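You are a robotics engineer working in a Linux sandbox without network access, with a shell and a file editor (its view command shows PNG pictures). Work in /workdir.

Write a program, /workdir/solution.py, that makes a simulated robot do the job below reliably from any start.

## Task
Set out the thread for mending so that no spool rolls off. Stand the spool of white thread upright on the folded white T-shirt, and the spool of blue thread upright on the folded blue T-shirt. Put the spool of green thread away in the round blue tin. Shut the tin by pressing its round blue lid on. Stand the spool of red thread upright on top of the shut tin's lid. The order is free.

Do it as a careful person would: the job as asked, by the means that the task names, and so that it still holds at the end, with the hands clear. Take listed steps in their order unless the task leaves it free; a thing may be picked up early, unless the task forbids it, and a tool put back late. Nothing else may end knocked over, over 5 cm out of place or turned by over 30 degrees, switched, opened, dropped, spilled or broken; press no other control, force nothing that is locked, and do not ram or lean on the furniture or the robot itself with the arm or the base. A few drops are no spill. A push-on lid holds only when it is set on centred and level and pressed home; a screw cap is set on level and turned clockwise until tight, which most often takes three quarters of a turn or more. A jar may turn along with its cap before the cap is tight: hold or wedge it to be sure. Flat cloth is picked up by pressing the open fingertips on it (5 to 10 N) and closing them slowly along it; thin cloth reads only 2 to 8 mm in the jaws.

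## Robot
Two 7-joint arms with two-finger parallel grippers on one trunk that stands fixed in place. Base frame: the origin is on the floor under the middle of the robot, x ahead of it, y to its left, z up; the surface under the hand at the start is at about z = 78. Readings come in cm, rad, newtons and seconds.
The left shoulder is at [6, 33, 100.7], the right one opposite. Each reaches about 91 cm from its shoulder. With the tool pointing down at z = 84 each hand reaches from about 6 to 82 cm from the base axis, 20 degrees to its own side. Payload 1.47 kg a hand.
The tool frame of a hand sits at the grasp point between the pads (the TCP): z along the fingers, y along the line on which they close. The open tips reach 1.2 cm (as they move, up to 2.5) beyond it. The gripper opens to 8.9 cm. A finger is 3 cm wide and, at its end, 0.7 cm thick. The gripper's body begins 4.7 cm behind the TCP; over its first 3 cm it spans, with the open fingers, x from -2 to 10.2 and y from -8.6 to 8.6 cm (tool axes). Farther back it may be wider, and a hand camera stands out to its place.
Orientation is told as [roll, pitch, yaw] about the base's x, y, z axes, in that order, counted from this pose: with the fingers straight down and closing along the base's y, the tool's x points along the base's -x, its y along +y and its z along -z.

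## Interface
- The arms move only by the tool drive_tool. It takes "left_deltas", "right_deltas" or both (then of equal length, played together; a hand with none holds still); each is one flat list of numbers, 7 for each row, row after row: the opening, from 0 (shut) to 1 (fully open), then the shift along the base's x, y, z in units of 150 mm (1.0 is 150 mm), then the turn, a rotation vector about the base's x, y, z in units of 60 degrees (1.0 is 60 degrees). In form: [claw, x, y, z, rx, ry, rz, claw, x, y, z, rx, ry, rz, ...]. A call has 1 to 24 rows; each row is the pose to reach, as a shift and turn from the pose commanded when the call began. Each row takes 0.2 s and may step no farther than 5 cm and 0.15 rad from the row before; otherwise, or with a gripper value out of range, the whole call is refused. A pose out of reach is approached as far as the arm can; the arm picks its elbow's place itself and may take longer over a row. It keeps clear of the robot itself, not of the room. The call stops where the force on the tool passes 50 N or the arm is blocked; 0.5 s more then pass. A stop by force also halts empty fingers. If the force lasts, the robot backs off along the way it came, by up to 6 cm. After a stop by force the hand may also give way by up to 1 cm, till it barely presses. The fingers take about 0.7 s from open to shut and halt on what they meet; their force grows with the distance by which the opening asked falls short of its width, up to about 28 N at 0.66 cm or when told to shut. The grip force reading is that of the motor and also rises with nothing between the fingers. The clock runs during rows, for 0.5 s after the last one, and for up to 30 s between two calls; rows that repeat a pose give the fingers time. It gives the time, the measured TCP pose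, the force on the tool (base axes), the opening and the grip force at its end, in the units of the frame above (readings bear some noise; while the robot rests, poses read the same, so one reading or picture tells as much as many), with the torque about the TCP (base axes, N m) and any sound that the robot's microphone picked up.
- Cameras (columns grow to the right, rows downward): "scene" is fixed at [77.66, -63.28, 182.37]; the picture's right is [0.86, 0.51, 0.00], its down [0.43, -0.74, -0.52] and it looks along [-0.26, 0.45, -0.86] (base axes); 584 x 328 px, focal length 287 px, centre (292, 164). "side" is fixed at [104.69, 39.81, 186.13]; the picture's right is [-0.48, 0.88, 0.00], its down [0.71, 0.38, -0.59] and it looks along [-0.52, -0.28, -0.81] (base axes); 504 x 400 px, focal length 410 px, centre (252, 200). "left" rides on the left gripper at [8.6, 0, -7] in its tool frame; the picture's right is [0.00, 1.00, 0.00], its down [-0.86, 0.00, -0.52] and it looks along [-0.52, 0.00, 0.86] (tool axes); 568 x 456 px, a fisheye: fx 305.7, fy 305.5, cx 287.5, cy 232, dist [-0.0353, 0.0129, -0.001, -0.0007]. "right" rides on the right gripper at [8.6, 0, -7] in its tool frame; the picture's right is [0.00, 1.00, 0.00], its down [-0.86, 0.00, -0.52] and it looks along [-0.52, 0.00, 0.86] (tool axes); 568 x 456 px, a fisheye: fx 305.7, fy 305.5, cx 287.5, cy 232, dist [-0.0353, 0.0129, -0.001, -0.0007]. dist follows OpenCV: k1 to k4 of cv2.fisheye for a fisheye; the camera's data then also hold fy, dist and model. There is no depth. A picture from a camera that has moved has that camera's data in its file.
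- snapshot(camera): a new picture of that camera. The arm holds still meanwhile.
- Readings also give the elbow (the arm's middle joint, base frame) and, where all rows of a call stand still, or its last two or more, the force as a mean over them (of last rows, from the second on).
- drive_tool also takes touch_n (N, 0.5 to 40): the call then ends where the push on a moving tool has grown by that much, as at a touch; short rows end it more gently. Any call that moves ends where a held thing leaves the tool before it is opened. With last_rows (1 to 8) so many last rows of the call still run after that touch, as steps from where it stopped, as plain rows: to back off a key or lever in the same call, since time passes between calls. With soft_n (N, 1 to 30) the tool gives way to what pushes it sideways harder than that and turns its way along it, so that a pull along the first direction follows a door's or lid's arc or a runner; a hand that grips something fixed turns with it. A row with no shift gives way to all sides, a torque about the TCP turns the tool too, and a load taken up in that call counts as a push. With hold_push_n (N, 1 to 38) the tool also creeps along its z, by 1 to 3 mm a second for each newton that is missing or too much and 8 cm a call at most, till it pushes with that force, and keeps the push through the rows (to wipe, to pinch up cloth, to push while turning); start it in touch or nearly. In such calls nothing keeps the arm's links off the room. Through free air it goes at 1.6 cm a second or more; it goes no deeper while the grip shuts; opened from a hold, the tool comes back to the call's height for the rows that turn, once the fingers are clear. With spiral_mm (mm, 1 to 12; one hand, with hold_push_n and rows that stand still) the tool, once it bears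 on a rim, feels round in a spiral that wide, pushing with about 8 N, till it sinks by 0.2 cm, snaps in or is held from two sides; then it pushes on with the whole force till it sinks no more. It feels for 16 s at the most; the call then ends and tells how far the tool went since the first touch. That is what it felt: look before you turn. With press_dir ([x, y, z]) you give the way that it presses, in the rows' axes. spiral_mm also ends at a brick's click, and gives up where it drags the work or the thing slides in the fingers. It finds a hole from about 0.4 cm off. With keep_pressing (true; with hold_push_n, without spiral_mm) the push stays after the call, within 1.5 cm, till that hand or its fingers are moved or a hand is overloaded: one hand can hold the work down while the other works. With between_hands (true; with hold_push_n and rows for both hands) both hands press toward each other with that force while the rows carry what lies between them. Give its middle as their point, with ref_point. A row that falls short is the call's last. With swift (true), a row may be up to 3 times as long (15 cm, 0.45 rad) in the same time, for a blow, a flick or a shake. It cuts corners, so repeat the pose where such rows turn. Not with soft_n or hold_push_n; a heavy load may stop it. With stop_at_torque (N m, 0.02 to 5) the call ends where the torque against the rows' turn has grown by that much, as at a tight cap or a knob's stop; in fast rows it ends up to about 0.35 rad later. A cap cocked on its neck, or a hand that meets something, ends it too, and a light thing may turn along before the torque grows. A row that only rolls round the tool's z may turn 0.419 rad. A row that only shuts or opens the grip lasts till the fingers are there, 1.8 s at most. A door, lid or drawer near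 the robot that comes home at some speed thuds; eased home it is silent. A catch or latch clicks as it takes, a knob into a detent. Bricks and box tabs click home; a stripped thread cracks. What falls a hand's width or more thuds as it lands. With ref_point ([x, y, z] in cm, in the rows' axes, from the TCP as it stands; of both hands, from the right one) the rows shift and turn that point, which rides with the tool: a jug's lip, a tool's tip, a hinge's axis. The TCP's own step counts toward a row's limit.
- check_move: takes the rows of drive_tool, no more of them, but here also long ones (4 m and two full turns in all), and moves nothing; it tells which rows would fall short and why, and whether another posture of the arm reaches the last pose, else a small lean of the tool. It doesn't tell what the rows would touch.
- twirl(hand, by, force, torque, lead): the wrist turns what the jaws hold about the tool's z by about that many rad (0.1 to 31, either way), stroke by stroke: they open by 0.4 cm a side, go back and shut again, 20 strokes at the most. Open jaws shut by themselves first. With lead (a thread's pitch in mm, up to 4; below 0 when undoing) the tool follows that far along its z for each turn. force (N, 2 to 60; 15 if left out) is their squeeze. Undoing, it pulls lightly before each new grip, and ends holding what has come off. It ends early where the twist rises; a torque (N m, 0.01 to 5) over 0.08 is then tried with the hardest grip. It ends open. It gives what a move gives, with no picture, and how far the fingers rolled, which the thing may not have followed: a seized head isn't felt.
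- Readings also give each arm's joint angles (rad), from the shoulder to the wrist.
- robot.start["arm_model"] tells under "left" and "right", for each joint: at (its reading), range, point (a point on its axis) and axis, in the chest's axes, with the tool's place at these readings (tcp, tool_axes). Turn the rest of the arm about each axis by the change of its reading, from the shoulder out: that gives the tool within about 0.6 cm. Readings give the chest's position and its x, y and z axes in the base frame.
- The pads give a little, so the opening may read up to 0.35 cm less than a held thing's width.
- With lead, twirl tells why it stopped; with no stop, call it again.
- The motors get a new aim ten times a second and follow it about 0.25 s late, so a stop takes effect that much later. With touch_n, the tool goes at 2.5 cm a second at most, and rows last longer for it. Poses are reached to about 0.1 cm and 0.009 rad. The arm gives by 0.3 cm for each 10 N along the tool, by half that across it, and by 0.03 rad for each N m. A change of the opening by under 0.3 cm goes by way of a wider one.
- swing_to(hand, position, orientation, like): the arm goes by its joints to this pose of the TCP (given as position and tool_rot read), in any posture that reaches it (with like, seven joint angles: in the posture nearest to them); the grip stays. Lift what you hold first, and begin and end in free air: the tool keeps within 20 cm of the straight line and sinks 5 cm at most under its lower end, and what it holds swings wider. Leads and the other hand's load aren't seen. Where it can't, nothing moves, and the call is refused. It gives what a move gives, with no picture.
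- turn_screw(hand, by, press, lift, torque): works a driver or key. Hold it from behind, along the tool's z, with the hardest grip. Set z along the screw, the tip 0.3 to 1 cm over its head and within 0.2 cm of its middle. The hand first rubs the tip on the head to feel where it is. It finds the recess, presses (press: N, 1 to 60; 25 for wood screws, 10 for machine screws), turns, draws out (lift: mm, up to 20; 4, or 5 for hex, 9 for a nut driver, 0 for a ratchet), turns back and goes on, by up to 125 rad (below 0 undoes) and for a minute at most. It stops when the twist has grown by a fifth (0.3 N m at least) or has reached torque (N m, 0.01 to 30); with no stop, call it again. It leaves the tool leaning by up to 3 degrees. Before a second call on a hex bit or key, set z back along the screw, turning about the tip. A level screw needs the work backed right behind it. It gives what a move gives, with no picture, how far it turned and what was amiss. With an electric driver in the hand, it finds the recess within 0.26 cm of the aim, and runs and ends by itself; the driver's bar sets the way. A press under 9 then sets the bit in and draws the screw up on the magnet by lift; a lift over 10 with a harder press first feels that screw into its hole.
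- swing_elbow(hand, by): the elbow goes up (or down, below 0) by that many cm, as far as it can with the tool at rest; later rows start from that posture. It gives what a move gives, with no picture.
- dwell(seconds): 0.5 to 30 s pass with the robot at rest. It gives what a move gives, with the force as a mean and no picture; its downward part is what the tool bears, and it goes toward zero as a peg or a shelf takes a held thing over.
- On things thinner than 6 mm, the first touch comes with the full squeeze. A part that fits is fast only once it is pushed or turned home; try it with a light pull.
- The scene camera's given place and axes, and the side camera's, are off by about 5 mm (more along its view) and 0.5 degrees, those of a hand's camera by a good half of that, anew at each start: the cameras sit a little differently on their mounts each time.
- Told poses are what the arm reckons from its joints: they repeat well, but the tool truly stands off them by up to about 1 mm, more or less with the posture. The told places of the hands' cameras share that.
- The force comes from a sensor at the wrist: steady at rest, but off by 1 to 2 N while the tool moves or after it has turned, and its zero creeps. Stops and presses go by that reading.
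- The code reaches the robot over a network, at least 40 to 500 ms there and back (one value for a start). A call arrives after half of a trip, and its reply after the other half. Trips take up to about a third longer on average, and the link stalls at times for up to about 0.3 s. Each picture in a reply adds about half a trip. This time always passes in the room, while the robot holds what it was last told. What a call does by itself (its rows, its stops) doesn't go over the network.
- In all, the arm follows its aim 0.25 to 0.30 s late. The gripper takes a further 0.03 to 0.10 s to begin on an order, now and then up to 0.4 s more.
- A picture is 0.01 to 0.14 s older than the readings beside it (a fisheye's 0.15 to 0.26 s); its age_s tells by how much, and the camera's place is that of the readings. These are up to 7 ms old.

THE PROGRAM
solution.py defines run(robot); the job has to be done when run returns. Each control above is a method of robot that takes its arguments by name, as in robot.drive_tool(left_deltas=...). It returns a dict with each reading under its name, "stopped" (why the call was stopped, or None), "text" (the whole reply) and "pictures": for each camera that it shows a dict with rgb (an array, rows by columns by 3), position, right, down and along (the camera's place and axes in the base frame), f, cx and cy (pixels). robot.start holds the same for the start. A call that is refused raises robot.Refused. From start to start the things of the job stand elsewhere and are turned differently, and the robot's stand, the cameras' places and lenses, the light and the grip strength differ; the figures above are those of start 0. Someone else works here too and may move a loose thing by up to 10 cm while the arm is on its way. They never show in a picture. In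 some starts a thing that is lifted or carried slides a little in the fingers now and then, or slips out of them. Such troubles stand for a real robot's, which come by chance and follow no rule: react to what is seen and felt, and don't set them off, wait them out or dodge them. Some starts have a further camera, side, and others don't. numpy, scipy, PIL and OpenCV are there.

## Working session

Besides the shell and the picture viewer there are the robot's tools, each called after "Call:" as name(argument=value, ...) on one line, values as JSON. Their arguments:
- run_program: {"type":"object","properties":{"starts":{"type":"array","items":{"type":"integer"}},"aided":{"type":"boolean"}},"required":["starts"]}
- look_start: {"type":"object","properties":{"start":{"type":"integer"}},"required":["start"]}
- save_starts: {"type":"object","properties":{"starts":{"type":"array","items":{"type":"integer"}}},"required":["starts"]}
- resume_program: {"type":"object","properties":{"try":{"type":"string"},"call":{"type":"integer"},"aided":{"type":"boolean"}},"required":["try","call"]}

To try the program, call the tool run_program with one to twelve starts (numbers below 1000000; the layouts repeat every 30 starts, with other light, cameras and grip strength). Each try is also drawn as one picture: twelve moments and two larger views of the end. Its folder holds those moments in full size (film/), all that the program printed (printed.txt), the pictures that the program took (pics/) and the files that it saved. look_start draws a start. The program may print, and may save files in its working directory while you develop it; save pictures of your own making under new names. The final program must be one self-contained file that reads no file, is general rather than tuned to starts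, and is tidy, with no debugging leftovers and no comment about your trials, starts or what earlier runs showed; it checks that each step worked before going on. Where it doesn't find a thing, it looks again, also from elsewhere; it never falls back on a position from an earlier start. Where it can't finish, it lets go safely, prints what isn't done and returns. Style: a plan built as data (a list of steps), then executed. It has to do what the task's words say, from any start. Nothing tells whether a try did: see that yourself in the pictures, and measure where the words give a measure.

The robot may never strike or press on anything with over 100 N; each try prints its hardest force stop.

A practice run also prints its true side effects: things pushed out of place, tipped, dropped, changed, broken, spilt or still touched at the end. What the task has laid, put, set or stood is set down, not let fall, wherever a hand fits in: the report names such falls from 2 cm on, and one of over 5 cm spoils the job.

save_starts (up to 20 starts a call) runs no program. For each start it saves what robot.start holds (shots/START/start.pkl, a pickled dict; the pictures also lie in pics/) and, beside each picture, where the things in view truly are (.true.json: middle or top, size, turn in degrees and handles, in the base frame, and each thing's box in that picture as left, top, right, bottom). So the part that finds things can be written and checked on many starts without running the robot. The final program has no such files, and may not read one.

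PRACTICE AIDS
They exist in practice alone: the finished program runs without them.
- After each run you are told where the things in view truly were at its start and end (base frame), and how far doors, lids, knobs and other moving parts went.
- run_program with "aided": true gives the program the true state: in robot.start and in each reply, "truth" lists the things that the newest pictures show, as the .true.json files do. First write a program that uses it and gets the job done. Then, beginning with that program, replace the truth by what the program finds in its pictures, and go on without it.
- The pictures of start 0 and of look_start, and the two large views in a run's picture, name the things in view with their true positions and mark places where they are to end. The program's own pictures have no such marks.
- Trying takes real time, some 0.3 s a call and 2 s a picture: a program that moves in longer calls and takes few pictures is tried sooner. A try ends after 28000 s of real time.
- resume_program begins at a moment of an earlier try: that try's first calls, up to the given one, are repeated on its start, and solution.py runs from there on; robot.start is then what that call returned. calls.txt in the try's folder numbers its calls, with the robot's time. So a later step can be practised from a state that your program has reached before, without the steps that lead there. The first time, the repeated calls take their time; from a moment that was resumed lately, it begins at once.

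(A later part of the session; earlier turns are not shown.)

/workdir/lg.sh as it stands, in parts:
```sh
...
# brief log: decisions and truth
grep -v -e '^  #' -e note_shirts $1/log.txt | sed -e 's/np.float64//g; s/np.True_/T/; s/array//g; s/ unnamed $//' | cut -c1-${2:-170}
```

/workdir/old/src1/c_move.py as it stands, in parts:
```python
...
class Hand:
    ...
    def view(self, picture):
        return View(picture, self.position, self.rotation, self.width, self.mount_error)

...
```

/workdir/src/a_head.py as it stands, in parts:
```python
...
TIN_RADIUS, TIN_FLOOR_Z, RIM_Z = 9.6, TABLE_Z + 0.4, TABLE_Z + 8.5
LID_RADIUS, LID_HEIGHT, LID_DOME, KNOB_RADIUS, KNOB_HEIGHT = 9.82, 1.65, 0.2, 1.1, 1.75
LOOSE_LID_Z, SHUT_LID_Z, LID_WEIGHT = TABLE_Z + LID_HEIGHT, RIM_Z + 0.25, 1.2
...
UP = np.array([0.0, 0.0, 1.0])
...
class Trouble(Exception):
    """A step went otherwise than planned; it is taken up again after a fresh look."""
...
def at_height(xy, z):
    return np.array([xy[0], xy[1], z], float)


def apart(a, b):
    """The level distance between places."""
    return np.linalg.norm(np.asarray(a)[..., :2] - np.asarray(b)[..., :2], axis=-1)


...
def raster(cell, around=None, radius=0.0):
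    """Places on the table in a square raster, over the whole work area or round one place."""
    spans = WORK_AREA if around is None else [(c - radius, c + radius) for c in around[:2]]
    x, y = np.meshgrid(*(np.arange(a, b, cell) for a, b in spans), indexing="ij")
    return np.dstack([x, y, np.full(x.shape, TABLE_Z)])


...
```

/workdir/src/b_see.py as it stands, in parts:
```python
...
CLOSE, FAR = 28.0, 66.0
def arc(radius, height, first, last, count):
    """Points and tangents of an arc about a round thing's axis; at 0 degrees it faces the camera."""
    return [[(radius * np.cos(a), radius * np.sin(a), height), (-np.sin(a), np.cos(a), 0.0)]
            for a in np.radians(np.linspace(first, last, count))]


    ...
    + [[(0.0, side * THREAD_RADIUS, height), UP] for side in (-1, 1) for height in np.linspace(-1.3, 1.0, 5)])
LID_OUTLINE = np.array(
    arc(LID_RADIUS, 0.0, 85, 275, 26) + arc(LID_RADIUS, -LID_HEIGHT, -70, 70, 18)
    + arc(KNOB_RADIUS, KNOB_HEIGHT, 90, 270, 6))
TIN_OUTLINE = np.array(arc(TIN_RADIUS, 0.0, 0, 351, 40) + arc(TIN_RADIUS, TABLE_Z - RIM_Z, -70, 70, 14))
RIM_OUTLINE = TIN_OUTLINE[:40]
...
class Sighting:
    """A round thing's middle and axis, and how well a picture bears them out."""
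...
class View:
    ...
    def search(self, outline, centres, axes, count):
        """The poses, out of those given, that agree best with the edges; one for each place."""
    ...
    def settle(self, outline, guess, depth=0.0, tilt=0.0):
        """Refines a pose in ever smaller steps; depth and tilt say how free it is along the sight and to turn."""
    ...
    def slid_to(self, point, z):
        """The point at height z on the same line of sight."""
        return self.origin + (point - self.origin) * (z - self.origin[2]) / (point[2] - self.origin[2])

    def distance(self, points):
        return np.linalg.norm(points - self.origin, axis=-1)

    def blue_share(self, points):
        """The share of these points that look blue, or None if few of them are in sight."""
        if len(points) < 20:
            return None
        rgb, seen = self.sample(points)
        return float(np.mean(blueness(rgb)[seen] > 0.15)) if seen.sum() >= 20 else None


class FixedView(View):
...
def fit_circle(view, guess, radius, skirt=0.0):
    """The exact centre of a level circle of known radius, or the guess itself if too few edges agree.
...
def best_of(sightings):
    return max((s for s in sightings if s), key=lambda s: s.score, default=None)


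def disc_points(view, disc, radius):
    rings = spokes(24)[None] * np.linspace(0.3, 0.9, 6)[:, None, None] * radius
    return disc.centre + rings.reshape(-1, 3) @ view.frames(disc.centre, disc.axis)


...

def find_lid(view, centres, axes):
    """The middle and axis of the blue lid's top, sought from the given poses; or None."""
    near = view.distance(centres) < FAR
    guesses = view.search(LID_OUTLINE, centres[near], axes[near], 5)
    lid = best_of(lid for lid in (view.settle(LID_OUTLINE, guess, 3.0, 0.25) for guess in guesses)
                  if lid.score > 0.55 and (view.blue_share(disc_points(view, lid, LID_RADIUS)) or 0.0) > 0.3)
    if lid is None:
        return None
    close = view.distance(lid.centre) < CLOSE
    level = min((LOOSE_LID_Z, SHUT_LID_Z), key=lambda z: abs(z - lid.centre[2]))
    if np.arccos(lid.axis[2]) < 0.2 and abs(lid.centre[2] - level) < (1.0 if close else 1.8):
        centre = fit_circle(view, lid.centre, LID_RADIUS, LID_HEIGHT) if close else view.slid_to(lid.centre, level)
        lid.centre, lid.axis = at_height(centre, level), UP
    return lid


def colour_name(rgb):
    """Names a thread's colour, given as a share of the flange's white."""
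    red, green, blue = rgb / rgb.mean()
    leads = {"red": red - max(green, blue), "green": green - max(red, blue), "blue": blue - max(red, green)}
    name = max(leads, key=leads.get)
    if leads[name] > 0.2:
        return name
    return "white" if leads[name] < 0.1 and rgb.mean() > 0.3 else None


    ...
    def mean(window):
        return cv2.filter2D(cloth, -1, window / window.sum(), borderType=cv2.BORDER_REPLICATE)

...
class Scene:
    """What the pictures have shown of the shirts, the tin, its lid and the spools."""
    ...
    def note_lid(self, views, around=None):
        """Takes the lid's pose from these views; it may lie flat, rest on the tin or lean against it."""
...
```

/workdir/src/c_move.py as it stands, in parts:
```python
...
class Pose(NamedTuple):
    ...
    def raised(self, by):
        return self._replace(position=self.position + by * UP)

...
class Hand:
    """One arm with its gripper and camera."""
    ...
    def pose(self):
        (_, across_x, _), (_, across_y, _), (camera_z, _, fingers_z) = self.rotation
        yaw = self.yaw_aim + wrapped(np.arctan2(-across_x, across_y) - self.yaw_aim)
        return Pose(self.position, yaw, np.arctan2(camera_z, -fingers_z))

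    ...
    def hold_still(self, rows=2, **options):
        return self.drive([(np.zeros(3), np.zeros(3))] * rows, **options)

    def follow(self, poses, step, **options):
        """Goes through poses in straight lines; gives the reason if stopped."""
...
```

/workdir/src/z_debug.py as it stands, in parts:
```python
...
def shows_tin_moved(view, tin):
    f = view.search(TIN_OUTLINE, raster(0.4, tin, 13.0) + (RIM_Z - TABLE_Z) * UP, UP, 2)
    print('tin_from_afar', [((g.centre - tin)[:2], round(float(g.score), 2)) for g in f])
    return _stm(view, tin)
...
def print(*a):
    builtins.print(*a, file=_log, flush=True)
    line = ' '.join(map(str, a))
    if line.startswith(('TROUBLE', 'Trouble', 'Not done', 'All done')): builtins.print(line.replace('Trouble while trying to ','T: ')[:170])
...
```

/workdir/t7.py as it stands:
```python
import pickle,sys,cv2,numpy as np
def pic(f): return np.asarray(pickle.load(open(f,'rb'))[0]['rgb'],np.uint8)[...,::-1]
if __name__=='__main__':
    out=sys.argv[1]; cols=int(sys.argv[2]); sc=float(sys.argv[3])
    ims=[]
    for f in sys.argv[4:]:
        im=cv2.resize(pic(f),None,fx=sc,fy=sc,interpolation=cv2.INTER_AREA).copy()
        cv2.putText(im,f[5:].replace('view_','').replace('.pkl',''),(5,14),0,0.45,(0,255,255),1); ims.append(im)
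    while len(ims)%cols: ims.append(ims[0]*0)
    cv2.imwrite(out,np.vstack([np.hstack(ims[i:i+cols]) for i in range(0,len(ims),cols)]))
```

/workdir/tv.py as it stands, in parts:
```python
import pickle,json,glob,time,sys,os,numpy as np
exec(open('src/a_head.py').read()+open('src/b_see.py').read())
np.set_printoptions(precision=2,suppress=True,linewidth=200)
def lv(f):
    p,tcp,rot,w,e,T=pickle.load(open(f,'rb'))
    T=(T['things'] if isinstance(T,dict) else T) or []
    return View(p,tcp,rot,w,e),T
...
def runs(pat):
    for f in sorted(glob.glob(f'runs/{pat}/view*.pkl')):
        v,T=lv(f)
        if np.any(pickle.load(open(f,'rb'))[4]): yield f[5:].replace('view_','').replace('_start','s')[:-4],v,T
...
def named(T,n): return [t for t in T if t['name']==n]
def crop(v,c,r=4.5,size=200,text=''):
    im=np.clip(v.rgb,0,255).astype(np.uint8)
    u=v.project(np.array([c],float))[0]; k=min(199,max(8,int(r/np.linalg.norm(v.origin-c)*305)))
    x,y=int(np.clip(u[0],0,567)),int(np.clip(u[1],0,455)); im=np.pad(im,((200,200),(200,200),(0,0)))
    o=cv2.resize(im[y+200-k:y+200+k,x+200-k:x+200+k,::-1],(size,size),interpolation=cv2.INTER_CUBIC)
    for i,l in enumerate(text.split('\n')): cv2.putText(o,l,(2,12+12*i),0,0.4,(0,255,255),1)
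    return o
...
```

Call:
run_program(starts=[2,3,6,7,8,9,10,11], aided=true)

```text
start 2: the program ran to its end; ended at 261 s after 123 calls; force stops 0; side effects: none; picture: runs/012_start2/film.png
truly, at the start (base frame, cm): thread spool middle [43.1, 15.5, 80.1], turned -99.0 degrees; folded t-shirt middle [51.5, 41.0, 79.0], turned 0.0 degrees; thread spool middle [39.1, -12.5, 80.1], turned 146.0 degrees; folded t-shirt middle [51.1, -43.9, 79.0], turned -2.0 degrees; thread spool middle [42.2, 2.4, 80.1], turned -9.0 degrees; sewing tin middle [56.0, 12.5, 82.2], turned -90.0 degrees; thread spool middle [42.8, -22.3, 80.1], turned 21.0 degrees; lid middle [56.0, -9.5, 79.7], turned -90.0 degrees
truly, at the end (base frame, cm): thread spool middle [51.1, 40.0, 82.2], turned 145.0 degrees; folded t-shirt middle [51.5, 41.0, 79.0], turned 0.0 degrees; thread spool middle [50.1, -43.1, 82.2], turned 101.0 degrees; folded t-shirt middle [51.1, -43.9, 79.0], turned -2.0 degrees; thread spool middle [56.2, 12.4, 80.5], turned 8.0 degrees; sewing tin middle [56.3, 12.4, 82.2], turned -90.0 degrees; thread spool middle [52.3, 12.3, 89.1], turned 79.0 degrees; lid middle [56.3, 12.4, 86.8], turned -90.0 degrees
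truly, parts that move: iron's heat dial turns from 0 (shut) to 270 (open) degrees: 0 at the start, 0 to 0 on the way, 0 at the end; iron's steam burst button slides from 0 (shut) to 3 (open) mm: -0 at the start, -0 to -0 on the way, -0 at the end; iron's spray button slides from 0 (shut) to 3 (open) mm: -0 at the start, -0 to -0 on the way, -0 at the end; iron's filler flap turns from 0 (shut) to 100 (open) degrees: -0 at the start, -0 to -0 on the way, -0 at the end; iron's steam slider slides from 0 (shut) to 8 (open) mm: 0 at the start, 0 to 0 on the way, 0 at the end
All done.

start 3: the program ran to its end; ended at 249 s after 120 calls; force stops 0; side effects: none; picture: runs/012_start3/film.png
truly, at the start (base frame, cm): thread spool middle [46.4, 26.7, 80.1], turned -79.0 degrees; folded t-shirt middle [51.2, 49.6, 79.0], turned -91.0 degrees; thread spool middle [42.2, -7.8, 80.1], turned 113.0 degrees; folded t-shirt middle [51.0, -38.0, 79.0], turned 0.0 degrees; thread spool middle [40.7, -0.5, 80.1], turned -44.0 degrees; sewing tin middle [56.0, 12.5, 82.2], turned -90.0 degrees; thread spool middle [41.8, 20.4, 80.1], turned 96.0 degrees; lid middle [56.0, -9.5, 79.7], turned -90.0 degrees
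truly, at the end (base frame, cm): thread spool middle [51.0, 50.0, 82.2], turned -103.0 degrees; folded t-shirt middle [51.2, 49.6, 79.0], turned -91.0 degrees; thread spool middle [50.0, -37.9, 82.2], turned 72.0 degrees; folded t-shirt middle [51.0, -38.0, 79.0], turned 0.0 degrees; thread spool middle [56.1, 12.5, 80.5], turned -22.0 degrees; sewing tin middle [56.1, 12.5, 82.2], turned -90.0 degrees; thread spool middle [52.5, 12.6, 89.1], turned 100.0 degrees; lid middle [56.1, 12.5, 86.8], turned -90.0 degrees
truly, parts that move: iron's heat dial turns from 0 (shut) to 270 (open) degrees: 0 at the start, 0 to 0 on the way, 0 at the end; iron's steam burst button slides from 0 (shut) to 3 (open) mm: -0 at the start, -0 to -0 on the way, -0 at the end; iron's spray button slides from 0 (shut) to 3 (open) mm: -0 at the start, -0 to -0 on the way, -0 at the end; iron's steam slider slides from 0 (shut) to 8 (open) mm: 0 at the start, 0 to 0 on the way, 0 at the end; iron's filler flap turns from 0 (shut) to 100 (open) degrees: -0 at the start, -0 to -0 on the way, -0 at the end
All done.

start 6: the program ran to its end; ended at 334 s after 167 calls; force stops 0; side effects: none; picture: runs/012_start6/film.png
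truly, at the start (base frame, cm): thread spool middle [45.8, 21.7, 80.1], turned 33.0 degrees; folded t-shirt middle [55.6, 45.2, 79.0], turned -4.0 degrees; thread spool middle [46.6, 0.7, 80.1], turned 120.0 degrees; folded t-shirt middle [53.6, -44.5, 79.0], turned 177.0 degrees; thread spool middle [43.3, 8.0, 80.1], turned -169.0 degrees; sewing tin middle [61.0, 12.5, 82.2], turned -90.0 degrees; thread spool middle [46.9, -13.0, 80.1], turned -148.0 degrees; lid middle [61.0, -9.5, 79.7], turned -90.0 degrees
truly, at the end (base frame, cm): thread spool middle [55.0, 43.9, 82.2], turned 61.0 degrees; folded t-shirt middle [55.6, 45.2, 79.0], turned -4.0 degrees; thread spool middle [53.1, -44.0, 82.2], turned 68.0 degrees; folded t-shirt middle [53.6, -44.5, 79.0], turned 177.0 degrees; thread spool middle [61.2, 12.5, 80.5], turned -155.0 degrees; sewing tin middle [61.2, 12.4, 82.2], turned -90.0 degrees; thread spool middle [64.9, 12.3, 89.1], turned -119.0 degrees; lid middle [61.2, 12.4, 86.8], turned -90.0 degrees
truly, parts that move: iron's heat dial turns from 0 (shut) to 270 (open) degrees: 0 at the start, 0 to 0 on the way, 0 at the end; iron's steam burst button slides from 0 (shut) to 3 (open) mm: -0 at the start, -0 to -0 on the way, -0 at the end; iron's spray button slides from 0 (shut) to 3 (open) mm: -0 at the start, -0 to -0 on the way, -0 at the end; iron's steam slider slides from 0 (shut) to 8 (open) mm: 0 at the start, 0 to 0 on the way, 0 at the end; iron's filler flap turns from 0 (shut) to 100 (open) degrees: -0 at the start, -0 to -0 on the way, -0 at the end
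T: stand the red spool on the shut tin's lid: the lid is not where it was
T: stand the red spool on the shut tin's lid: the lid is not where it was
All done.

start 7: the program ran to its end; ended at 222 s after 113 calls; force stops 0; side effects: none; picture: runs/012_start7/film.png
truly, at the start (base frame, cm): thread spool middle [38.4, 17.4, 80.1], turned 102.0 degrees; folded t-shirt middle [51.5, 41.0, 79.0], turned 0.0 degrees; thread spool middle [41.2, -17.8, 80.1], turned -82.0 degrees; folded t-shirt middle [51.0, -38.0, 79.0], turned 0.0 degrees; thread spool middle [38.4, 6.1, 80.1], turned 76.0 degrees; sewing tin middle [56.0, 12.5, 82.2], turned -90.0 degrees; thread spool middle [41.4, -6.6, 80.1], turned 20.0 degrees; lid middle [56.0, -9.5, 79.7], turned -90.0 degrees
truly, at the end (base frame, cm): thread spool middle [52.0, 40.0, 82.2], turned 136.0 degrees; folded t-shirt middle [51.5, 41.0, 79.0], turned 0.0 degrees; thread spool middle [50.2, -38.1, 82.2], turned -44.0 degrees; folded t-shirt middle [51.0, -38.0, 79.0], turned 0.0 degrees; thread spool middle [56.0, 12.4, 80.5], turned 94.0 degrees; sewing tin middle [56.1, 12.5, 82.2], turned -90.0 degrees; thread spool middle [59.7, 12.5, 89.1], turned 47.0 degrees; lid middle [56.1, 12.5, 86.8], turned -90.0 degrees
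truly, parts that move: iron's heat dial turns from 0 (shut) to 270 (open) degrees: 0 at the start, 0 to 0 on the way, 0 at the end; iron's steam burst button slides from 0 (shut) to 3 (open) mm: -0 at the start, -0 to -0 on the way, -0 at the end; iron's spray button slides from 0 (shut) to 3 (open) mm: -0 at the start, -0 to -0 on the way, -0 at the end; iron's steam slider slides from 0 (shut) to 8 (open) mm: 0 at the start, 0 to 0 on the way, 0 at the end; iron's filler flap turns from 0 (shut) to 100 (open) degrees: -0 at the start, -0 to -0 on the way, -0 at the end
All done.

start 8: the program ran to its end; ended at 231 s after 121 calls; force stops 0; side effects: none; picture: runs/012_start8/film.png
truly, at the start (base frame, cm): thread spool middle [40.4, 20.1, 80.1], turned 121.0 degrees; folded t-shirt middle [51.5, 41.0, 79.0], turned 0.0 degrees; thread spool middle [39.8, -8.7, 80.1], turned 126.0 degrees; folded t-shirt middle [49.8, -42.0, 79.0], turned 180.0 degrees; thread spool middle [40.5, 7.5, 80.1], turned -36.0 degrees; sewing tin middle [56.0, 12.5, 82.2], turned -90.0 degrees; thread spool middle [42.6, -20.2, 80.1], turned 83.0 degrees; lid middle [56.0, -9.5, 79.7], turned -90.0 degrees
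truly, at the end (base frame, cm): thread spool middle [51.0, 40.0, 82.2], turned 150.0 degrees; folded t-shirt middle [51.5, 41.0, 79.0], turned 0.0 degrees; thread spool middle [48.9, -40.9, 82.2], turned 79.0 degrees; folded t-shirt middle [49.8, -42.0, 79.0], turned 179.0 degrees; thread spool middle [56.2, 12.3, 80.5], turned -23.0 degrees; sewing tin middle [56.2, 12.4, 82.2], turned -90.0 degrees; thread spool middle [52.5, 12.4, 89.1], turned 161.0 degrees; lid middle [56.2, 12.4, 86.8], turned -90.0 degrees
truly, parts that move: iron's heat dial turns from 0 (shut) to 270 (open) degrees: 0 at the start, 0 to 0 on the way, 0 at the end; iron's steam burst button slides from 0 (shut) to 3 (open) mm: -0 at the start, -0 to -0 on the way, -0 at the end; iron's spray button slides from 0 (shut) to 3 (open) mm: -0 at the start, -0 to -0 on the way, -0 at the end; iron's steam slider slides from 0 (shut) to 8 (open) mm: 0 at the start, 0 to 0 on the way, 0 at the end; iron's filler flap turns from 0 (shut) to 100 (open) degrees: -0 at the start, -0 to -0 on the way, -0 at the end
All done.

start 9: the program ran to its end; ended at 288 s after 153 calls; force stops 0; side effects: none; picture: runs/012_start9/film.png
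truly, at the start (base frame, cm): thread spool middle [42.3, 12.9, 80.1], turned -71.0 degrees; folded t-shirt middle [51.5, 41.0, 79.0], turned 0.0 degrees; thread spool middle [42.9, -8.2, 80.1], turned -171.0 degrees; folded t-shirt middle [51.0, -38.0, 79.0], turned 0.0 degrees; thread spool middle [39.3, 3.9, 80.1], turned -110.0 degrees; sewing tin middle [56.0, 12.5, 82.2], turned -90.0 degrees; thread spool middle [42.6, -2.6, 80.1], turned 123.0 degrees; lid middle [56.0, -9.5, 79.7], turned -90.0 degrees
truly, at the end (base frame, cm): thread spool middle [51.0, 40.9, 82.2], turned -32.0 degrees; folded t-shirt middle [51.5, 41.0, 79.0], turned 0.0 degrees; thread spool middle [50.0, -38.0, 82.2], turned -166.0 degrees; folded t-shirt middle [51.0, -38.0, 79.0], turned 0.0 degrees; thread spool middle [56.2, 12.4, 80.5], turned -87.0 degrees; sewing tin middle [56.3, 12.4, 82.2], turned -90.0 degrees; thread spool middle [60.0, 12.4, 89.1], turned 152.0 degrees; lid middle [56.3, 12.4, 86.8], turned -90.0 degrees
truly, parts that move: iron's heat dial turns from 0 (shut) to 270 (open) degrees: 0 at the start, 0 to 0 on the way, 0 at the end; iron's steam burst button slides from 0 (shut) to 3 (open) mm: -0 at the start, -0 to -0 on the way, -0 at the end; iron's spray button slides from 0 (shut) to 3 (open) mm: -0 at the start, -0 to -0 on the way, -0 at the end; iron's steam slider slides from 0 (shut) to 8 (open) mm: 0 at the start, 0 to 0 on the way, 0 at the end; iron's filler flap turns from 0 (shut) to 100 (open) degrees: -0 at the start, -0 to -0 on the way, -0 at the end
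T: stand the red spool on the shut tin's lid: there is no way to set the red spool down
All done.

start 10: the program ran to its end; ended at 236 s after 118 calls; force stops 0; side effects: none; picture: runs/012_start10/film.png
truly, at the start (base frame, cm): thread spool middle [40.0, 5.8, 80.1], turned -77.0 degrees; folded t-shirt middle [51.5, 36.0, 79.0], turned 0.0 degrees; thread spool middle [41.6, -15.5, 80.1], turned -159.0 degrees; folded t-shirt middle [48.7, -47.0, 79.0], turned 6.0 degrees; thread spool middle [39.0, 0.5, 80.1], turned -76.0 degrees; sewing tin middle [56.0, 7.5, 82.2], turned -90.0 degrees; thread spool middle [39.7, -5.4, 80.1], turned 133.0 degrees; lid middle [56.0, -14.5, 79.7], turned -90.0 degrees
truly, at the end (base frame, cm): thread spool middle [51.3, 36.2, 82.2], turned -41.0 degrees; folded t-shirt middle [51.5, 36.0, 79.0], turned 0.0 degrees; thread spool middle [48.0, -47.0, 82.2], turned 157.0 degrees; folded t-shirt middle [48.7, -47.0, 79.0], turned 6.0 degrees; thread spool middle [56.0, 7.4, 80.5], turned -118.0 degrees; sewing tin middle [56.1, 7.5, 82.2], turned -90.0 degrees; thread spool middle [59.8, 7.6, 89.1], turned 157.0 degrees; lid middle [56.1, 7.5, 86.8], turned -90.0 degrees
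truly, parts that move: iron's heat dial turns from 0 (shut) to 270 (open) degrees: 0 at the start, 0 to 0 on the way, 0 at the end; iron's steam burst button slides from 0 (shut) to 3 (open) mm: -0 at the start, -0 to -0 on the way, -0 at the end; iron's spray button slides from 0 (shut) to 3 (open) mm: -0 at the start, -0 to -0 on the way, -0 at the end; iron's steam slider slides from 0 (shut) to 8 (open) mm: 0 at the start, 0 to 0 on the way, 0 at the end; iron's filler flap turns from 0 (shut) to 100 (open) degrees: -0 at the start, -0 to -0 on the way, -0 at the end
All done.

start 11: the program ran to its end; ended at 236 s after 118 calls; force stops 0; side effects: none; picture: runs/012_start11/film.png
truly, at the start (base frame, cm): thread spool middle [39.9, 20.0, 80.1], turned 53.0 degrees; folded t-shirt middle [51.5, 46.0, 79.0], turned 0.0 degrees; thread spool middle [42.6, -7.6, 80.1], turned -47.0 degrees; folded t-shirt middle [48.7, -44.4, 79.0], turned -173.0 degrees; thread spool middle [40.1, 6.7, 80.1], turned -156.0 degrees; sewing tin middle [56.0, 17.5, 82.2], turned -90.0 degrees; thread spool middle [38.9, 2.0, 80.1], turned 83.0 degrees; lid middle [56.0, -4.5, 79.7], turned -90.0 degrees
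truly, at the end (base frame, cm): thread spool middle [50.0, 42.4, 82.2], turned 89.0 degrees; folded t-shirt middle [51.5, 46.0, 79.0], turned 0.0 degrees; thread spool middle [47.9, -42.9, 82.2], turned -96.0 degrees; folded t-shirt middle [48.7, -44.4, 79.0], turned -173.0 degrees; thread spool middle [56.1, 17.4, 80.5], turned -151.0 degrees; sewing tin middle [56.1, 17.4, 82.2], turned -90.0 degrees; thread spool middle [59.2, 19.2, 89.1], turned 103.0 degrees; lid middle [56.1, 17.4, 86.8], turned -93.0 degrees
truly, parts that move: iron's heat dial turns from 0 (shut) to 270 (open) degrees: 0 at the start, 0 to 0 on the way, 0 at the end; iron's steam burst button slides from 0 (shut) to 3 (open) mm: -0 at the start, -0 to -0 on the way, -0 at the end; iron's spray button slides from 0 (shut) to 3 (open) mm: -0 at the start, -0 to -0 on the way, -0 at the end; iron's steam slider slides from 0 (shut) to 8 (open) mm: 0 at the start, 0 to 0 on the way, 0 at the end; iron's filler flap turns from 0 (shut) to 100 (open) degrees: -0 at the start, -0 to -0 on the way, -0 at the end
All done.
```

```bash
cd /workdir && for s in 6 9; do echo == $s; grep -B14 -m1 '^Trouble' runs/012_start$s/log.txt | grep -v snapshot | sed -e 's/np.float64//g; s/np.True_/T/; s/array//g; s/ unnamed $//' | cut -c1-150; done; grep -h tin_from_afar runs/012*/log.txt | sed 's/array//g; s/tin_from_afar//' | awk '{printf "%s |", $0; if (NR%3==0) printf "\n"}' | cut -c1-200; grep -h '^note_tin' runs/012*/log.txt | grep -o '\[[^]]*\])$' | sort | uniq -c | sort -k2 | awk '{printf "%s%s ", $2,$3}'
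```

```text
== 6
note_spools 0.1s red[ 46.91 -13.16  80.15]1.04
tin_from_afar [(([ 0.2, -1. ]), 0.82), (([0.2, 1. ]), 0.5)]
  #98 l t188.2 n11 [46.97, -13.13, 80.97] [0.005, -0.002, -0.199] F [-0.2, 0.0, 0.1] w 6.0 q2,7 0.684 -2.602 
  #99 l t189.7 n2 [46.96, -13.13, 80.96] [0.005, -0.002, -0.199] F [-0.1, 0.1, 0.0] w 2.76 q2,7 0.684 -2.602 
    TRUE spool[46.9, -13.0, 80.2]/0
  #100 l t191.4 n4 [47.0, -13.17, 83.93] [-0.007, -0.002, -0.199] F [0.0, 0.2, -0.1] w 2.76 q2,7 0.635 -2.599 
    TRUE spool[46.9, -13.1, 83.2]/0
  #101 l t194.6 n13 [54.83, -1.63, 90.82] [0.003, 0.0, 0.026] F [-0.6, 0.1, -0.7] w 2.76 q2,7 0.508 -2.608 
    TRUE spool[54.7, -1.5, 90.0]/0
  #102 l t197.8 n13 [64.55, 12.35, 94.46] [0.003, 0.0, 0.312] F [-0.7, 0.6, -1.0] w 2.76 q2,7 0.581 -2.627 
    TRUE spool[64.4, 12.4, 93.7]/0
note_lid 0.4s False
Trouble while trying to stand the red spool on the shut tin's lid: the lid is not where it was
== 9
note_lid 0.3s [55.44 13.35 86.75]0.66
  #102 l t195.8 n2 [59.2, 13.33, 94.49] [-0.002, 0.002, 0.297] F [-0.1, -0.8, 0.0] w 2.72 q2,7 0.384 -2.628 
    TRUE spool[59.1, 13.3, 93.6]/0
note_lid 0.3s [56.23 12.51 86.75]0.64
  #104 l t197.4 n2 [59.43, 14.38, 94.5] [0.0, 0.001, 0.314] F [0.1, -0.9, 0.1] w 2.72 q2,7 0.382 -2.627 
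    TRUE spool[59.3, 14.3, 93.6]/0
    TRUE spool[59.4, 14.3, 93.6]/0
note_lid 0.3s [55.77 11.61 86.75]0.64
  #106 l t199.0 n2 [59.07, 13.48, 94.51] [0.0, 0.002, 0.297] F [-0.2, -0.9, 0.2] w 2.72 q2,7 0.377 -2.625 
    TRUE spool[58.9, 13.4, 93.7]/0
note_lid 0.4s [56.19 12.46 86.75]0.76
Trouble while trying to stand the red spool on the shut tin's lid: there is no way to set the red spool down
 [(([1.8, 0.2]), 0.73), (([ 2.2, -1.8]), 0.43)] | [(([1.4, 0.2]), 0.78), (([ 2.2, -1.8]), 0.49)] | [(([1.4, 0.2]), 0.72), (([ 1.8, -1.8]), 0.48)] |
 [(([ 1.4, -0.6]), 0.59), (([1.4, 1.4]), 0.43)] | [(([ 1.4, -0.2]), 0.82), (([ 3. , -1.8]), 0.46)] | [(([ 1., -1.]), 0.75), (([1., 1.]), 0.63)] |
 [(([ 1. , -0.6]), 0.8), (([0.6, 1.4]), 0.57)] | [(([ 1. , -0.6]), 0.74), (([0.6, 1.4]), 0.5)] | [(([  4.2, -13. ]), 0.47), (([-0.6, -1.8]), 0.35)] |
 [(([ 0.6, -0.6]), 0.84), (([0.2, 1.4]), 0.65)] | [(([0.2, 0.6]), 0.71), (([ 3.4, -3. ]), 0.52)] | [(([0.2, 0.6]), 0.82), (([ 3.4, -3. ]), 0.55)] |
 [(([-0.2,  1. ]), 0.77), (([ 3.4, -3. ]), 0.55)] | [(([-0.2,  0.6]), 0.76), (([ 3. , -3.4]), 0.51)] | [(([-0.2,  0.6]), 0.84), (([1.8, 0.2]), 0.43)] |
 [(([ 1. , -0.2]), 0.7), (([5.8, 6.2]), 0.44)] | [(([1.4, 0.2]), 0.67), (([6.2, 6.6]), 0.49)] | [(([ 0.2, -0.2]), 0.66), (([5.8, 5.8]), 0.47)] |
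 [(([ 0.6, -0.6]), 0.64), (([5.8, 5.8]), 0.41)] | [(([ 0.2, -1. ]), 0.83), (([0.6, 1. ]), 0.47)] | [(([ 1. , -0.2]), 0.64), (([-1. , -0.6]), 0.43)] |
 [(([ 0.6, -0.2]), 0.68), (([2.6, 0.2]), 0.41)] | [(([ 0.2, -0.6]), 0.74), (([ 2.2, -0.2]), 0.48)] | [(([ 0.6, -0.2]), 0.59), (([-1. , -1.8]), 0.4)] |
 [(([ 0.2, -1. ]), 0.82), (([0.2, 1. ]), 0.5)] | [(([-0.2, -1. ]), 0.83), (([ 1.8, -1.4]), 0.5)] | [(([ 0.2, -1. ]), 0.83), (([0.2, 1. ]), 0.49)] |
 [(([ 1. , -0.2]), 0.81), (([ 4.2, -0.6]), 0.59)] | [(([ 0.6, -0.2]), 0.8), (([ 3.8, -0.2]), 0.6)] | [(([ 1. , -0.2]), 0.8), (([ 4.2, -0.6]), 0.57)] |
 [(([ 1. , -0.2]), 0.74), (([ 4.2, -0.6]), 0.54)] | [(([ 0.6, -0.2]), 0.84), (([2.6, 0.2]), 0.5)] | [(([1.4, 0.6]), 0.8), (([1.4, 2.6]), 0.6)] |
 [(([1.4, 1. ]), 0.79), (([1.4, 3. ]), 0.58)] | [(([1.4, 0.2]), 0.74), (([1.8, 2.2]), 0.63)] | [(([1., 1.]), 0.45), (([  4.6, -12.2]), 0.35)] |
 [(([1. , 0.2]), 0.85), (([0.6, 2.2]), 0.64)] | [(([ 0.2, -0.6]), 0.75), (([0.6, 1.4]), 0.47)] | [(([-0.2, -0.6]), 0.79), (([-0.2,  1.4]), 0.45)] |
 [(([-0.2, -0.6]), 0.74), (([ 1.8, -0.2]), 0.45)] | [(([-0.6, -1.4]), 0.4), (([-12.2,   6.6]), 0.3)] | [(([-0.6, -0.6]), 0.8), (([-0.2,  1.4]), 0.5)] |
 [(([-0.2, -0.6]), 0.81), (([-0.2,  1.4]), 0.45)] |
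[0.75,0.9]) [0.76,0.84]) [0.76,0.86]) [0.77,0.91]) [0.78,0.88]) [0.78,0.9]) [0.8,0.83]) [0.8,0.9]) [0.82,0.88]) [0.82,0.9]) [0.83,0.9]) [0.84,0.91]) [0.84,0.92]) [0.84,0.9]) [0.85,0.87]) [0.85,0.89]) [0.85,0.91]) [0.85,0.92]) [0.86,0.87]) [0.86,0.89]) [0.86,0.92]) [0.86,0.9]) [0.87,0.92]) [0.87,0.9]) [0.87]) [0.89,0.85]) [0.89,0.91]) [0.89,0.9]) [0.89]) [0.92]) [0.93]) [0.94]) [0.95]) [0.96]) [0.9]) 
```

```bash
cd /workdir && python3 t7.py v/m.png 3 0.8 runs/012_start6/view_103_left.pkl runs/012_start9/view_10[1357]_left.pkl runs/012_start11/view_10[0-9]_left.pkl
```

```text
(no output)
```

View /workdir/v/m.png

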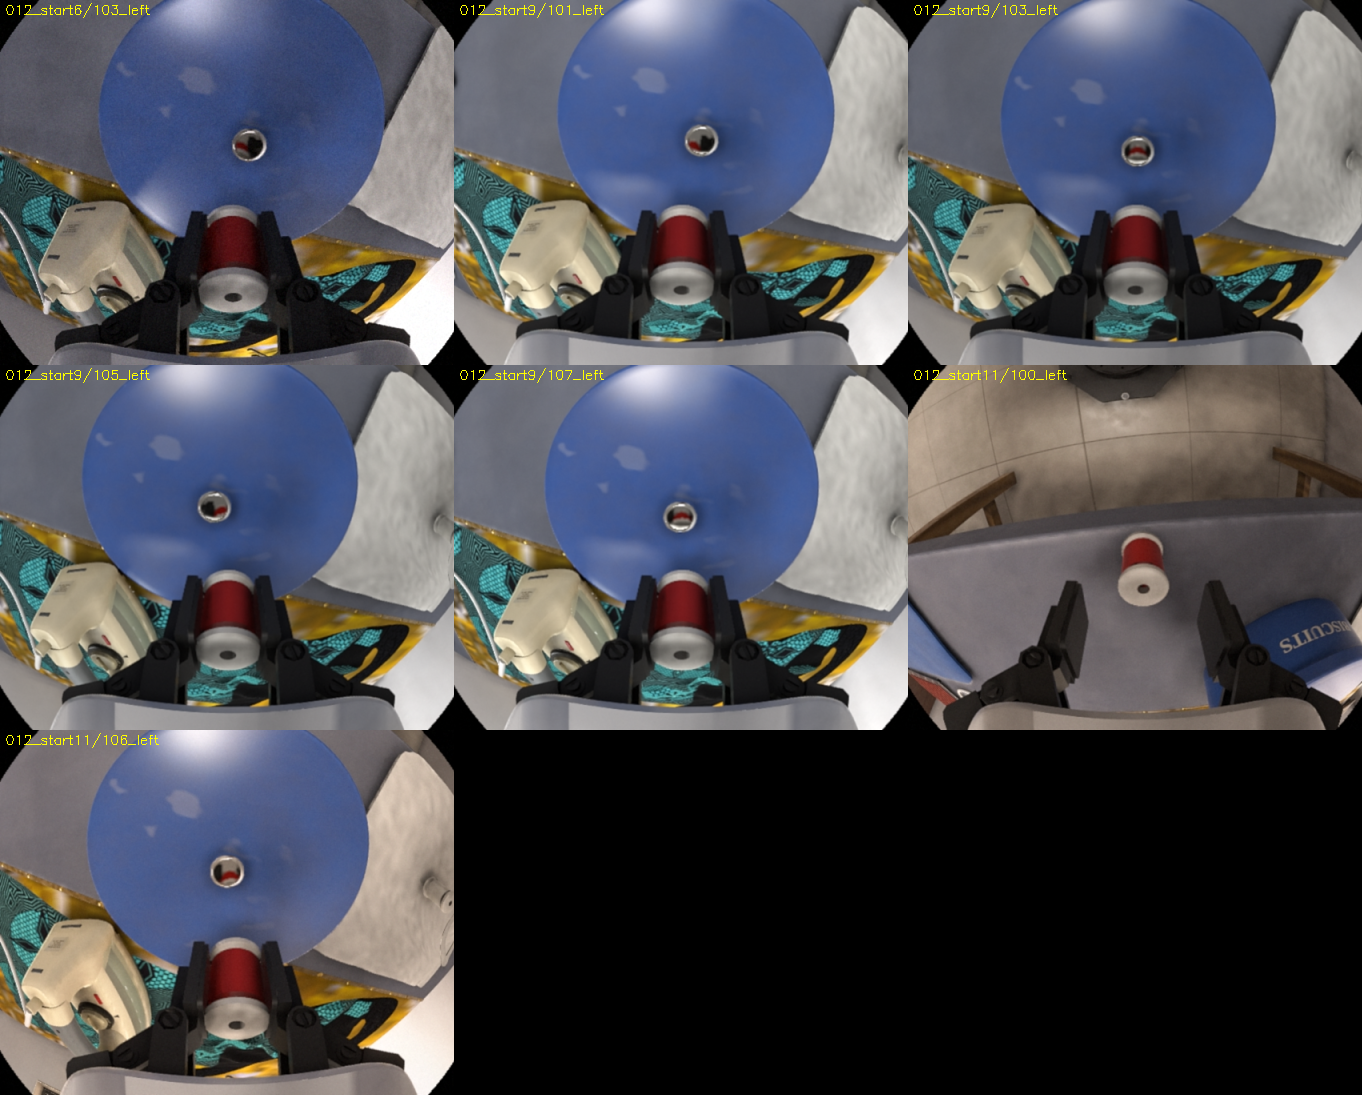

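```bash
cd /workdir && python3 - <<'E'
p='src/b_see.py'; s=open(p).read()
s=s.replace("""LID_OUTLINE = np.array(
    arc(LID_RADIUS, 0.0, 85, 275, 26) + arc(LID_RADIUS, -LID_HEIGHT, -70, 70, 18)
    + arc(KNOB_RADIUS, KNOB_HEIGHT, 90, 270, 6))
""","""LID_FROM_ABOVE = np.array(arc(LID_RADIUS, 0.0, 0, 352, 44) + arc(KNOB_RADIUS, KNOB_HEIGHT, 0, 324, 10))
LID_FROM_ASIDE = np.array(
    arc(LID_RADIUS, 0.0, 85, 275, 26) + arc(LID_RADIUS, -LID_HEIGHT, -70, 70, 18)
    + arc(KNOB_RADIUS, KNOB_HEIGHT, 90, 270, 6))
""")
s=s.replace("""    near = view.distance(centres) < FAR
    guesses = view.search(LID_OUTLINE, centres[near], axes[near], 5)
    lid = best_of(lid for lid in (view.settle(LID_OUTLINE, guess, 3.0, 0.25) for guess in guesses)
                  if lid.score > 0.55 and (view.blue_share(disc_points(view, lid, LID_RADIUS)) or 0.0) > 0.3)
""","""    under = np.linalg.norm(np.cross(view.origin - centres, axes), axis=-1) < LID_RADIUS + 3.0
    aside = ~under & (view.distance(centres) < FAR)
    lids = [view.settle(outline, guess, 3.0, 0.25)
            for outline, poses in ((LID_FROM_ABOVE, under), (LID_FROM_ASIDE, aside))
            for guess in view.search(outline, centres[poses], axes[poses], 4)]
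    lid = best_of(lid for lid in lids
                  if lid.score > 0.55 and (view.blue_share(disc_points(view, lid, LID_RADIUS)) or 0.0) > 0.3)
""")
open(p,'w').write(s)
E
cat > ts12.py <<'E'
exec(open('tv.py').read())
R={}
for name,v,T in runs(sys.argv[1]):
    L=named(T,'lid'); Ti=named(T,'sewing tin')
    if not L or 1.9<v.width<2.3: continue
    c=np.array(L[0]['centre']); far=v.tcp[2]>100
    if not far and apart(v.tcp,c)>6: continue
    if far and np.random.rand()>0.2: continue
    sc=Scene()
    if Ti: sc.tin=at_height(Ti[0]['centre'],RIM_Z)
    ok=sc.note_lid([v],None if far else c)
    k=('far' if far else 'hold' if v.width<3 else 'close', 'shut' if c[2]>85 else 'loose')
    R.setdefault(k,[]).append((np.linalg.norm(sc.lid.centre-c),sc.lid.score,sc.lid.upright) if ok else (9,0,0))
    if not ok or not sc.lid.upright or R[k][-1][0]>0.9: print(name,k,ok and (sc.lid.centre-c,sc.lid.axis,sc.lid.score))
for k,r in R.items(): r=np.array(r); print(k,len(r),'err',np.percentile(r[:,0],[50,90,100]),'score',np.percentile(r[:,1],[0,10,50]),'level',r[:,2].mean())
E
python3 ts12.py '01[012]*'
```

```text
012s11/118_right ('far', 'shut') (array([-2.04, -2.17, -1.71]), array([-0.38, -0.61,  0.7 ]), np.float32(0.78301656))
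('close', 'loose') 50 err [0.1  0.22 0.25] score [0.82 0.9  0.93] level 1.0
('far', 'shut') 18 err [0.23 0.47 3.44] score [0.77 0.79 0.86] level 0.9444444444444444
('hold', 'shut') 27 err [0.14 0.23 0.38] score [0.69 0.71 0.83] level 1.0
('close', 'shut') 17 err [0.15 0.24 0.3 ] score [0.84 0.86 0.92] level 1.0
('far', 'loose') 21 err [0.28 0.49 0.63] score [0.81 0.84 0.89] level 1.0
```

```bash
cd /workdir && python3 - <<'E'
exec(open('tv.py').read())
v,T=lv('runs/012_start11/view_118_right.pkl')
c=np.array(named(T,'lid')[0]['centre'])
g=v.search(LID_FROM_ASIDE,raster(0.5,c,5)+8.75*UP,UP,1)[0]; print(g, v.settle(LID_FROM_ASIDE,g), v.settle(LID_FROM_ASIDE,g,3,0.25))
cv2.imwrite('v/c.png',crop(v,c,18,500))
E
```

```text
Sighting(centre=array([55.6 , 17.9 , 86.75]), axis=array([0., 0., 1.]), score=np.float64(0.6357624530792236), colour=None) Sighting(centre=array([55.77, 17.78, 86.75]), axis=array([0., 0., 1.]), score=np.float32(0.6860089), colour=None) Sighting(centre=array([56.54, 18.96, 85.99]), axis=array([-0.  ,  0.07,  1.  ]), score=np.float32(0.7593967), colour=None)
```

View /workdir/v/c.png

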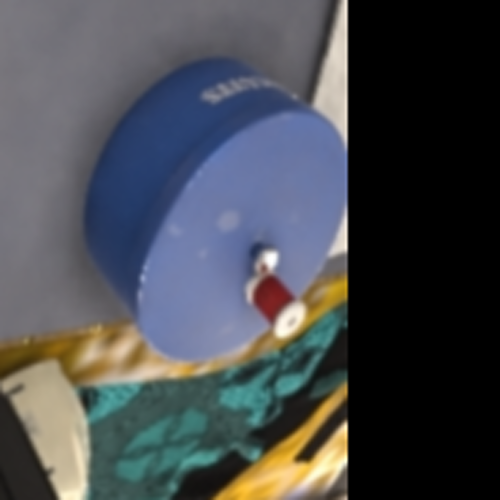

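```bash
cd /workdir && python3 - <<'E'
p='src/b_see.py'; s=open(p).read()
a=s.index("def find_lid("); b=s.index("def colour_name")
s=s[:a]+'''def find_lid(view, centres, axes):
    """The middle and axis of the blue lid's top, sought from the given poses; or None. A level lid is likelier."""
    def is_lid(lid):
        return lid.score > 0.6 and (view.blue_share(disc_points(view, lid, LID_RADIUS)) or 0.0) > 0.3

    def levelled(lid):
        close = view.distance(lid.centre) < CLOSE
        level = min((LOOSE_LID_Z, SHUT_LID_Z), key=lambda z: abs(z - lid.centre[2]))
        if np.arccos(lid.axis[2]) > (0.12 if close else 0.2) or abs(lid.centre[2] - level) > (1.0 if close else 1.8):
            return lid
        centre = fit_circle(view, lid.centre, LID_RADIUS, LID_HEIGHT) if close else view.slid_to(lid.centre, level)
        return Sighting(at_height(centre, level), UP, lid.score + 0.08)

    under = np.linalg.norm(np.cross(view.origin - centres, axes), axis=-1) < LID_RADIUS + 3.0
    aside = ~under & (view.distance(centres) < FAR)
    lids = [view.settle(outline, guess, 3.0, 0.25)
            for outline, poses in ((LID_FROM_ABOVE, under), (LID_FROM_ASIDE, aside))
            for guess in view.search(outline, centres[poses], axes[poses], 4)]
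    return best_of(map(levelled, filter(is_lid, lids)))


'''+s[b:]
open(p,'w').write(s)
E
python3 ts12.py '012*'
cat > src/y_slip.py <<'E'

# ---- development only: fake slips
import os
_rng = np.random.default_rng(int.from_bytes(os.urandom(4), 'little'))
_SLIP = dict(left=2, p_spool=0.45, p_lid=0.0)
_move = Hand.move
def _slippy(self, *poses, step=1.5):
    g = self.grip
    if g and len(poses) > 4 and _SLIP['left'] > 0 and _rng.random() < _SLIP['p_lid' if g.thing == 'lid' else 'p_spool']:
        _SLIP['left'] -= 1
        k = int(_rng.integers(1, len(poses) + 1))
        _move(self, *poses[:k], step=step)
        if g.thing != 'lid':
            self.follow([self.pose._replace(lean=self.pose.lean + _rng.choice([-1, 1]) * _rng.uniform(0.2, 0.5))], 1.0)
        print('FAKE SLIP', g.thing, self.position)
        self.opening = 5.5; self.hold_still(); self.follow([self.pose.raised(3.0)], 1.5); self.opening = 0.0; self.hold_still(4)
        raise Trouble('fake slip')
    return _move(self, *poses, step=step)
Hand.move = _slippy
E
cat > build.sh <<'E'
#!/bin/bash
cd /workdir; cat src/a_head.py src/b_see.py src/c_move.py src/d_job.py > solution.py
[ "$1" = dbg ] && cat src/z_debug.py >> solution.py
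[ -n "$2" ] && cat src/$2.py >> solution.py
[ -n "$3" ] && echo "$3" >> solution.py
python3 -c "import ast;ast.parse(open('solution.py').read())"; wc -l solution.py
E
./build.sh dbg y_slip
```

```text
012s7/090_right ('far', 'shut') (array([-2.51, -3.02, -0.29]), array([-0.22, -0.24,  0.95]), np.float32(0.6502313))
('close', 'loose') 16 err [0.14 0.22 0.23] score [0.9  0.94 1.  ] level 1.0
('far', 'shut') 10 err [0.26 0.77 3.94] score [0.65 0.83 0.95] level 0.9
('hold', 'shut') 14 err [0.12 0.18 0.38] score [0.77 0.79 0.9 ] level 1.0
('close', 'shut') 8 err [0.14 0.23 0.26] score [0.92 0.93 0.99] level 1.0
('far', 'loose') 13 err [0.33 0.63 0.67] score [0.89 0.92 0.99] level 1.0
1495 solution.py
```

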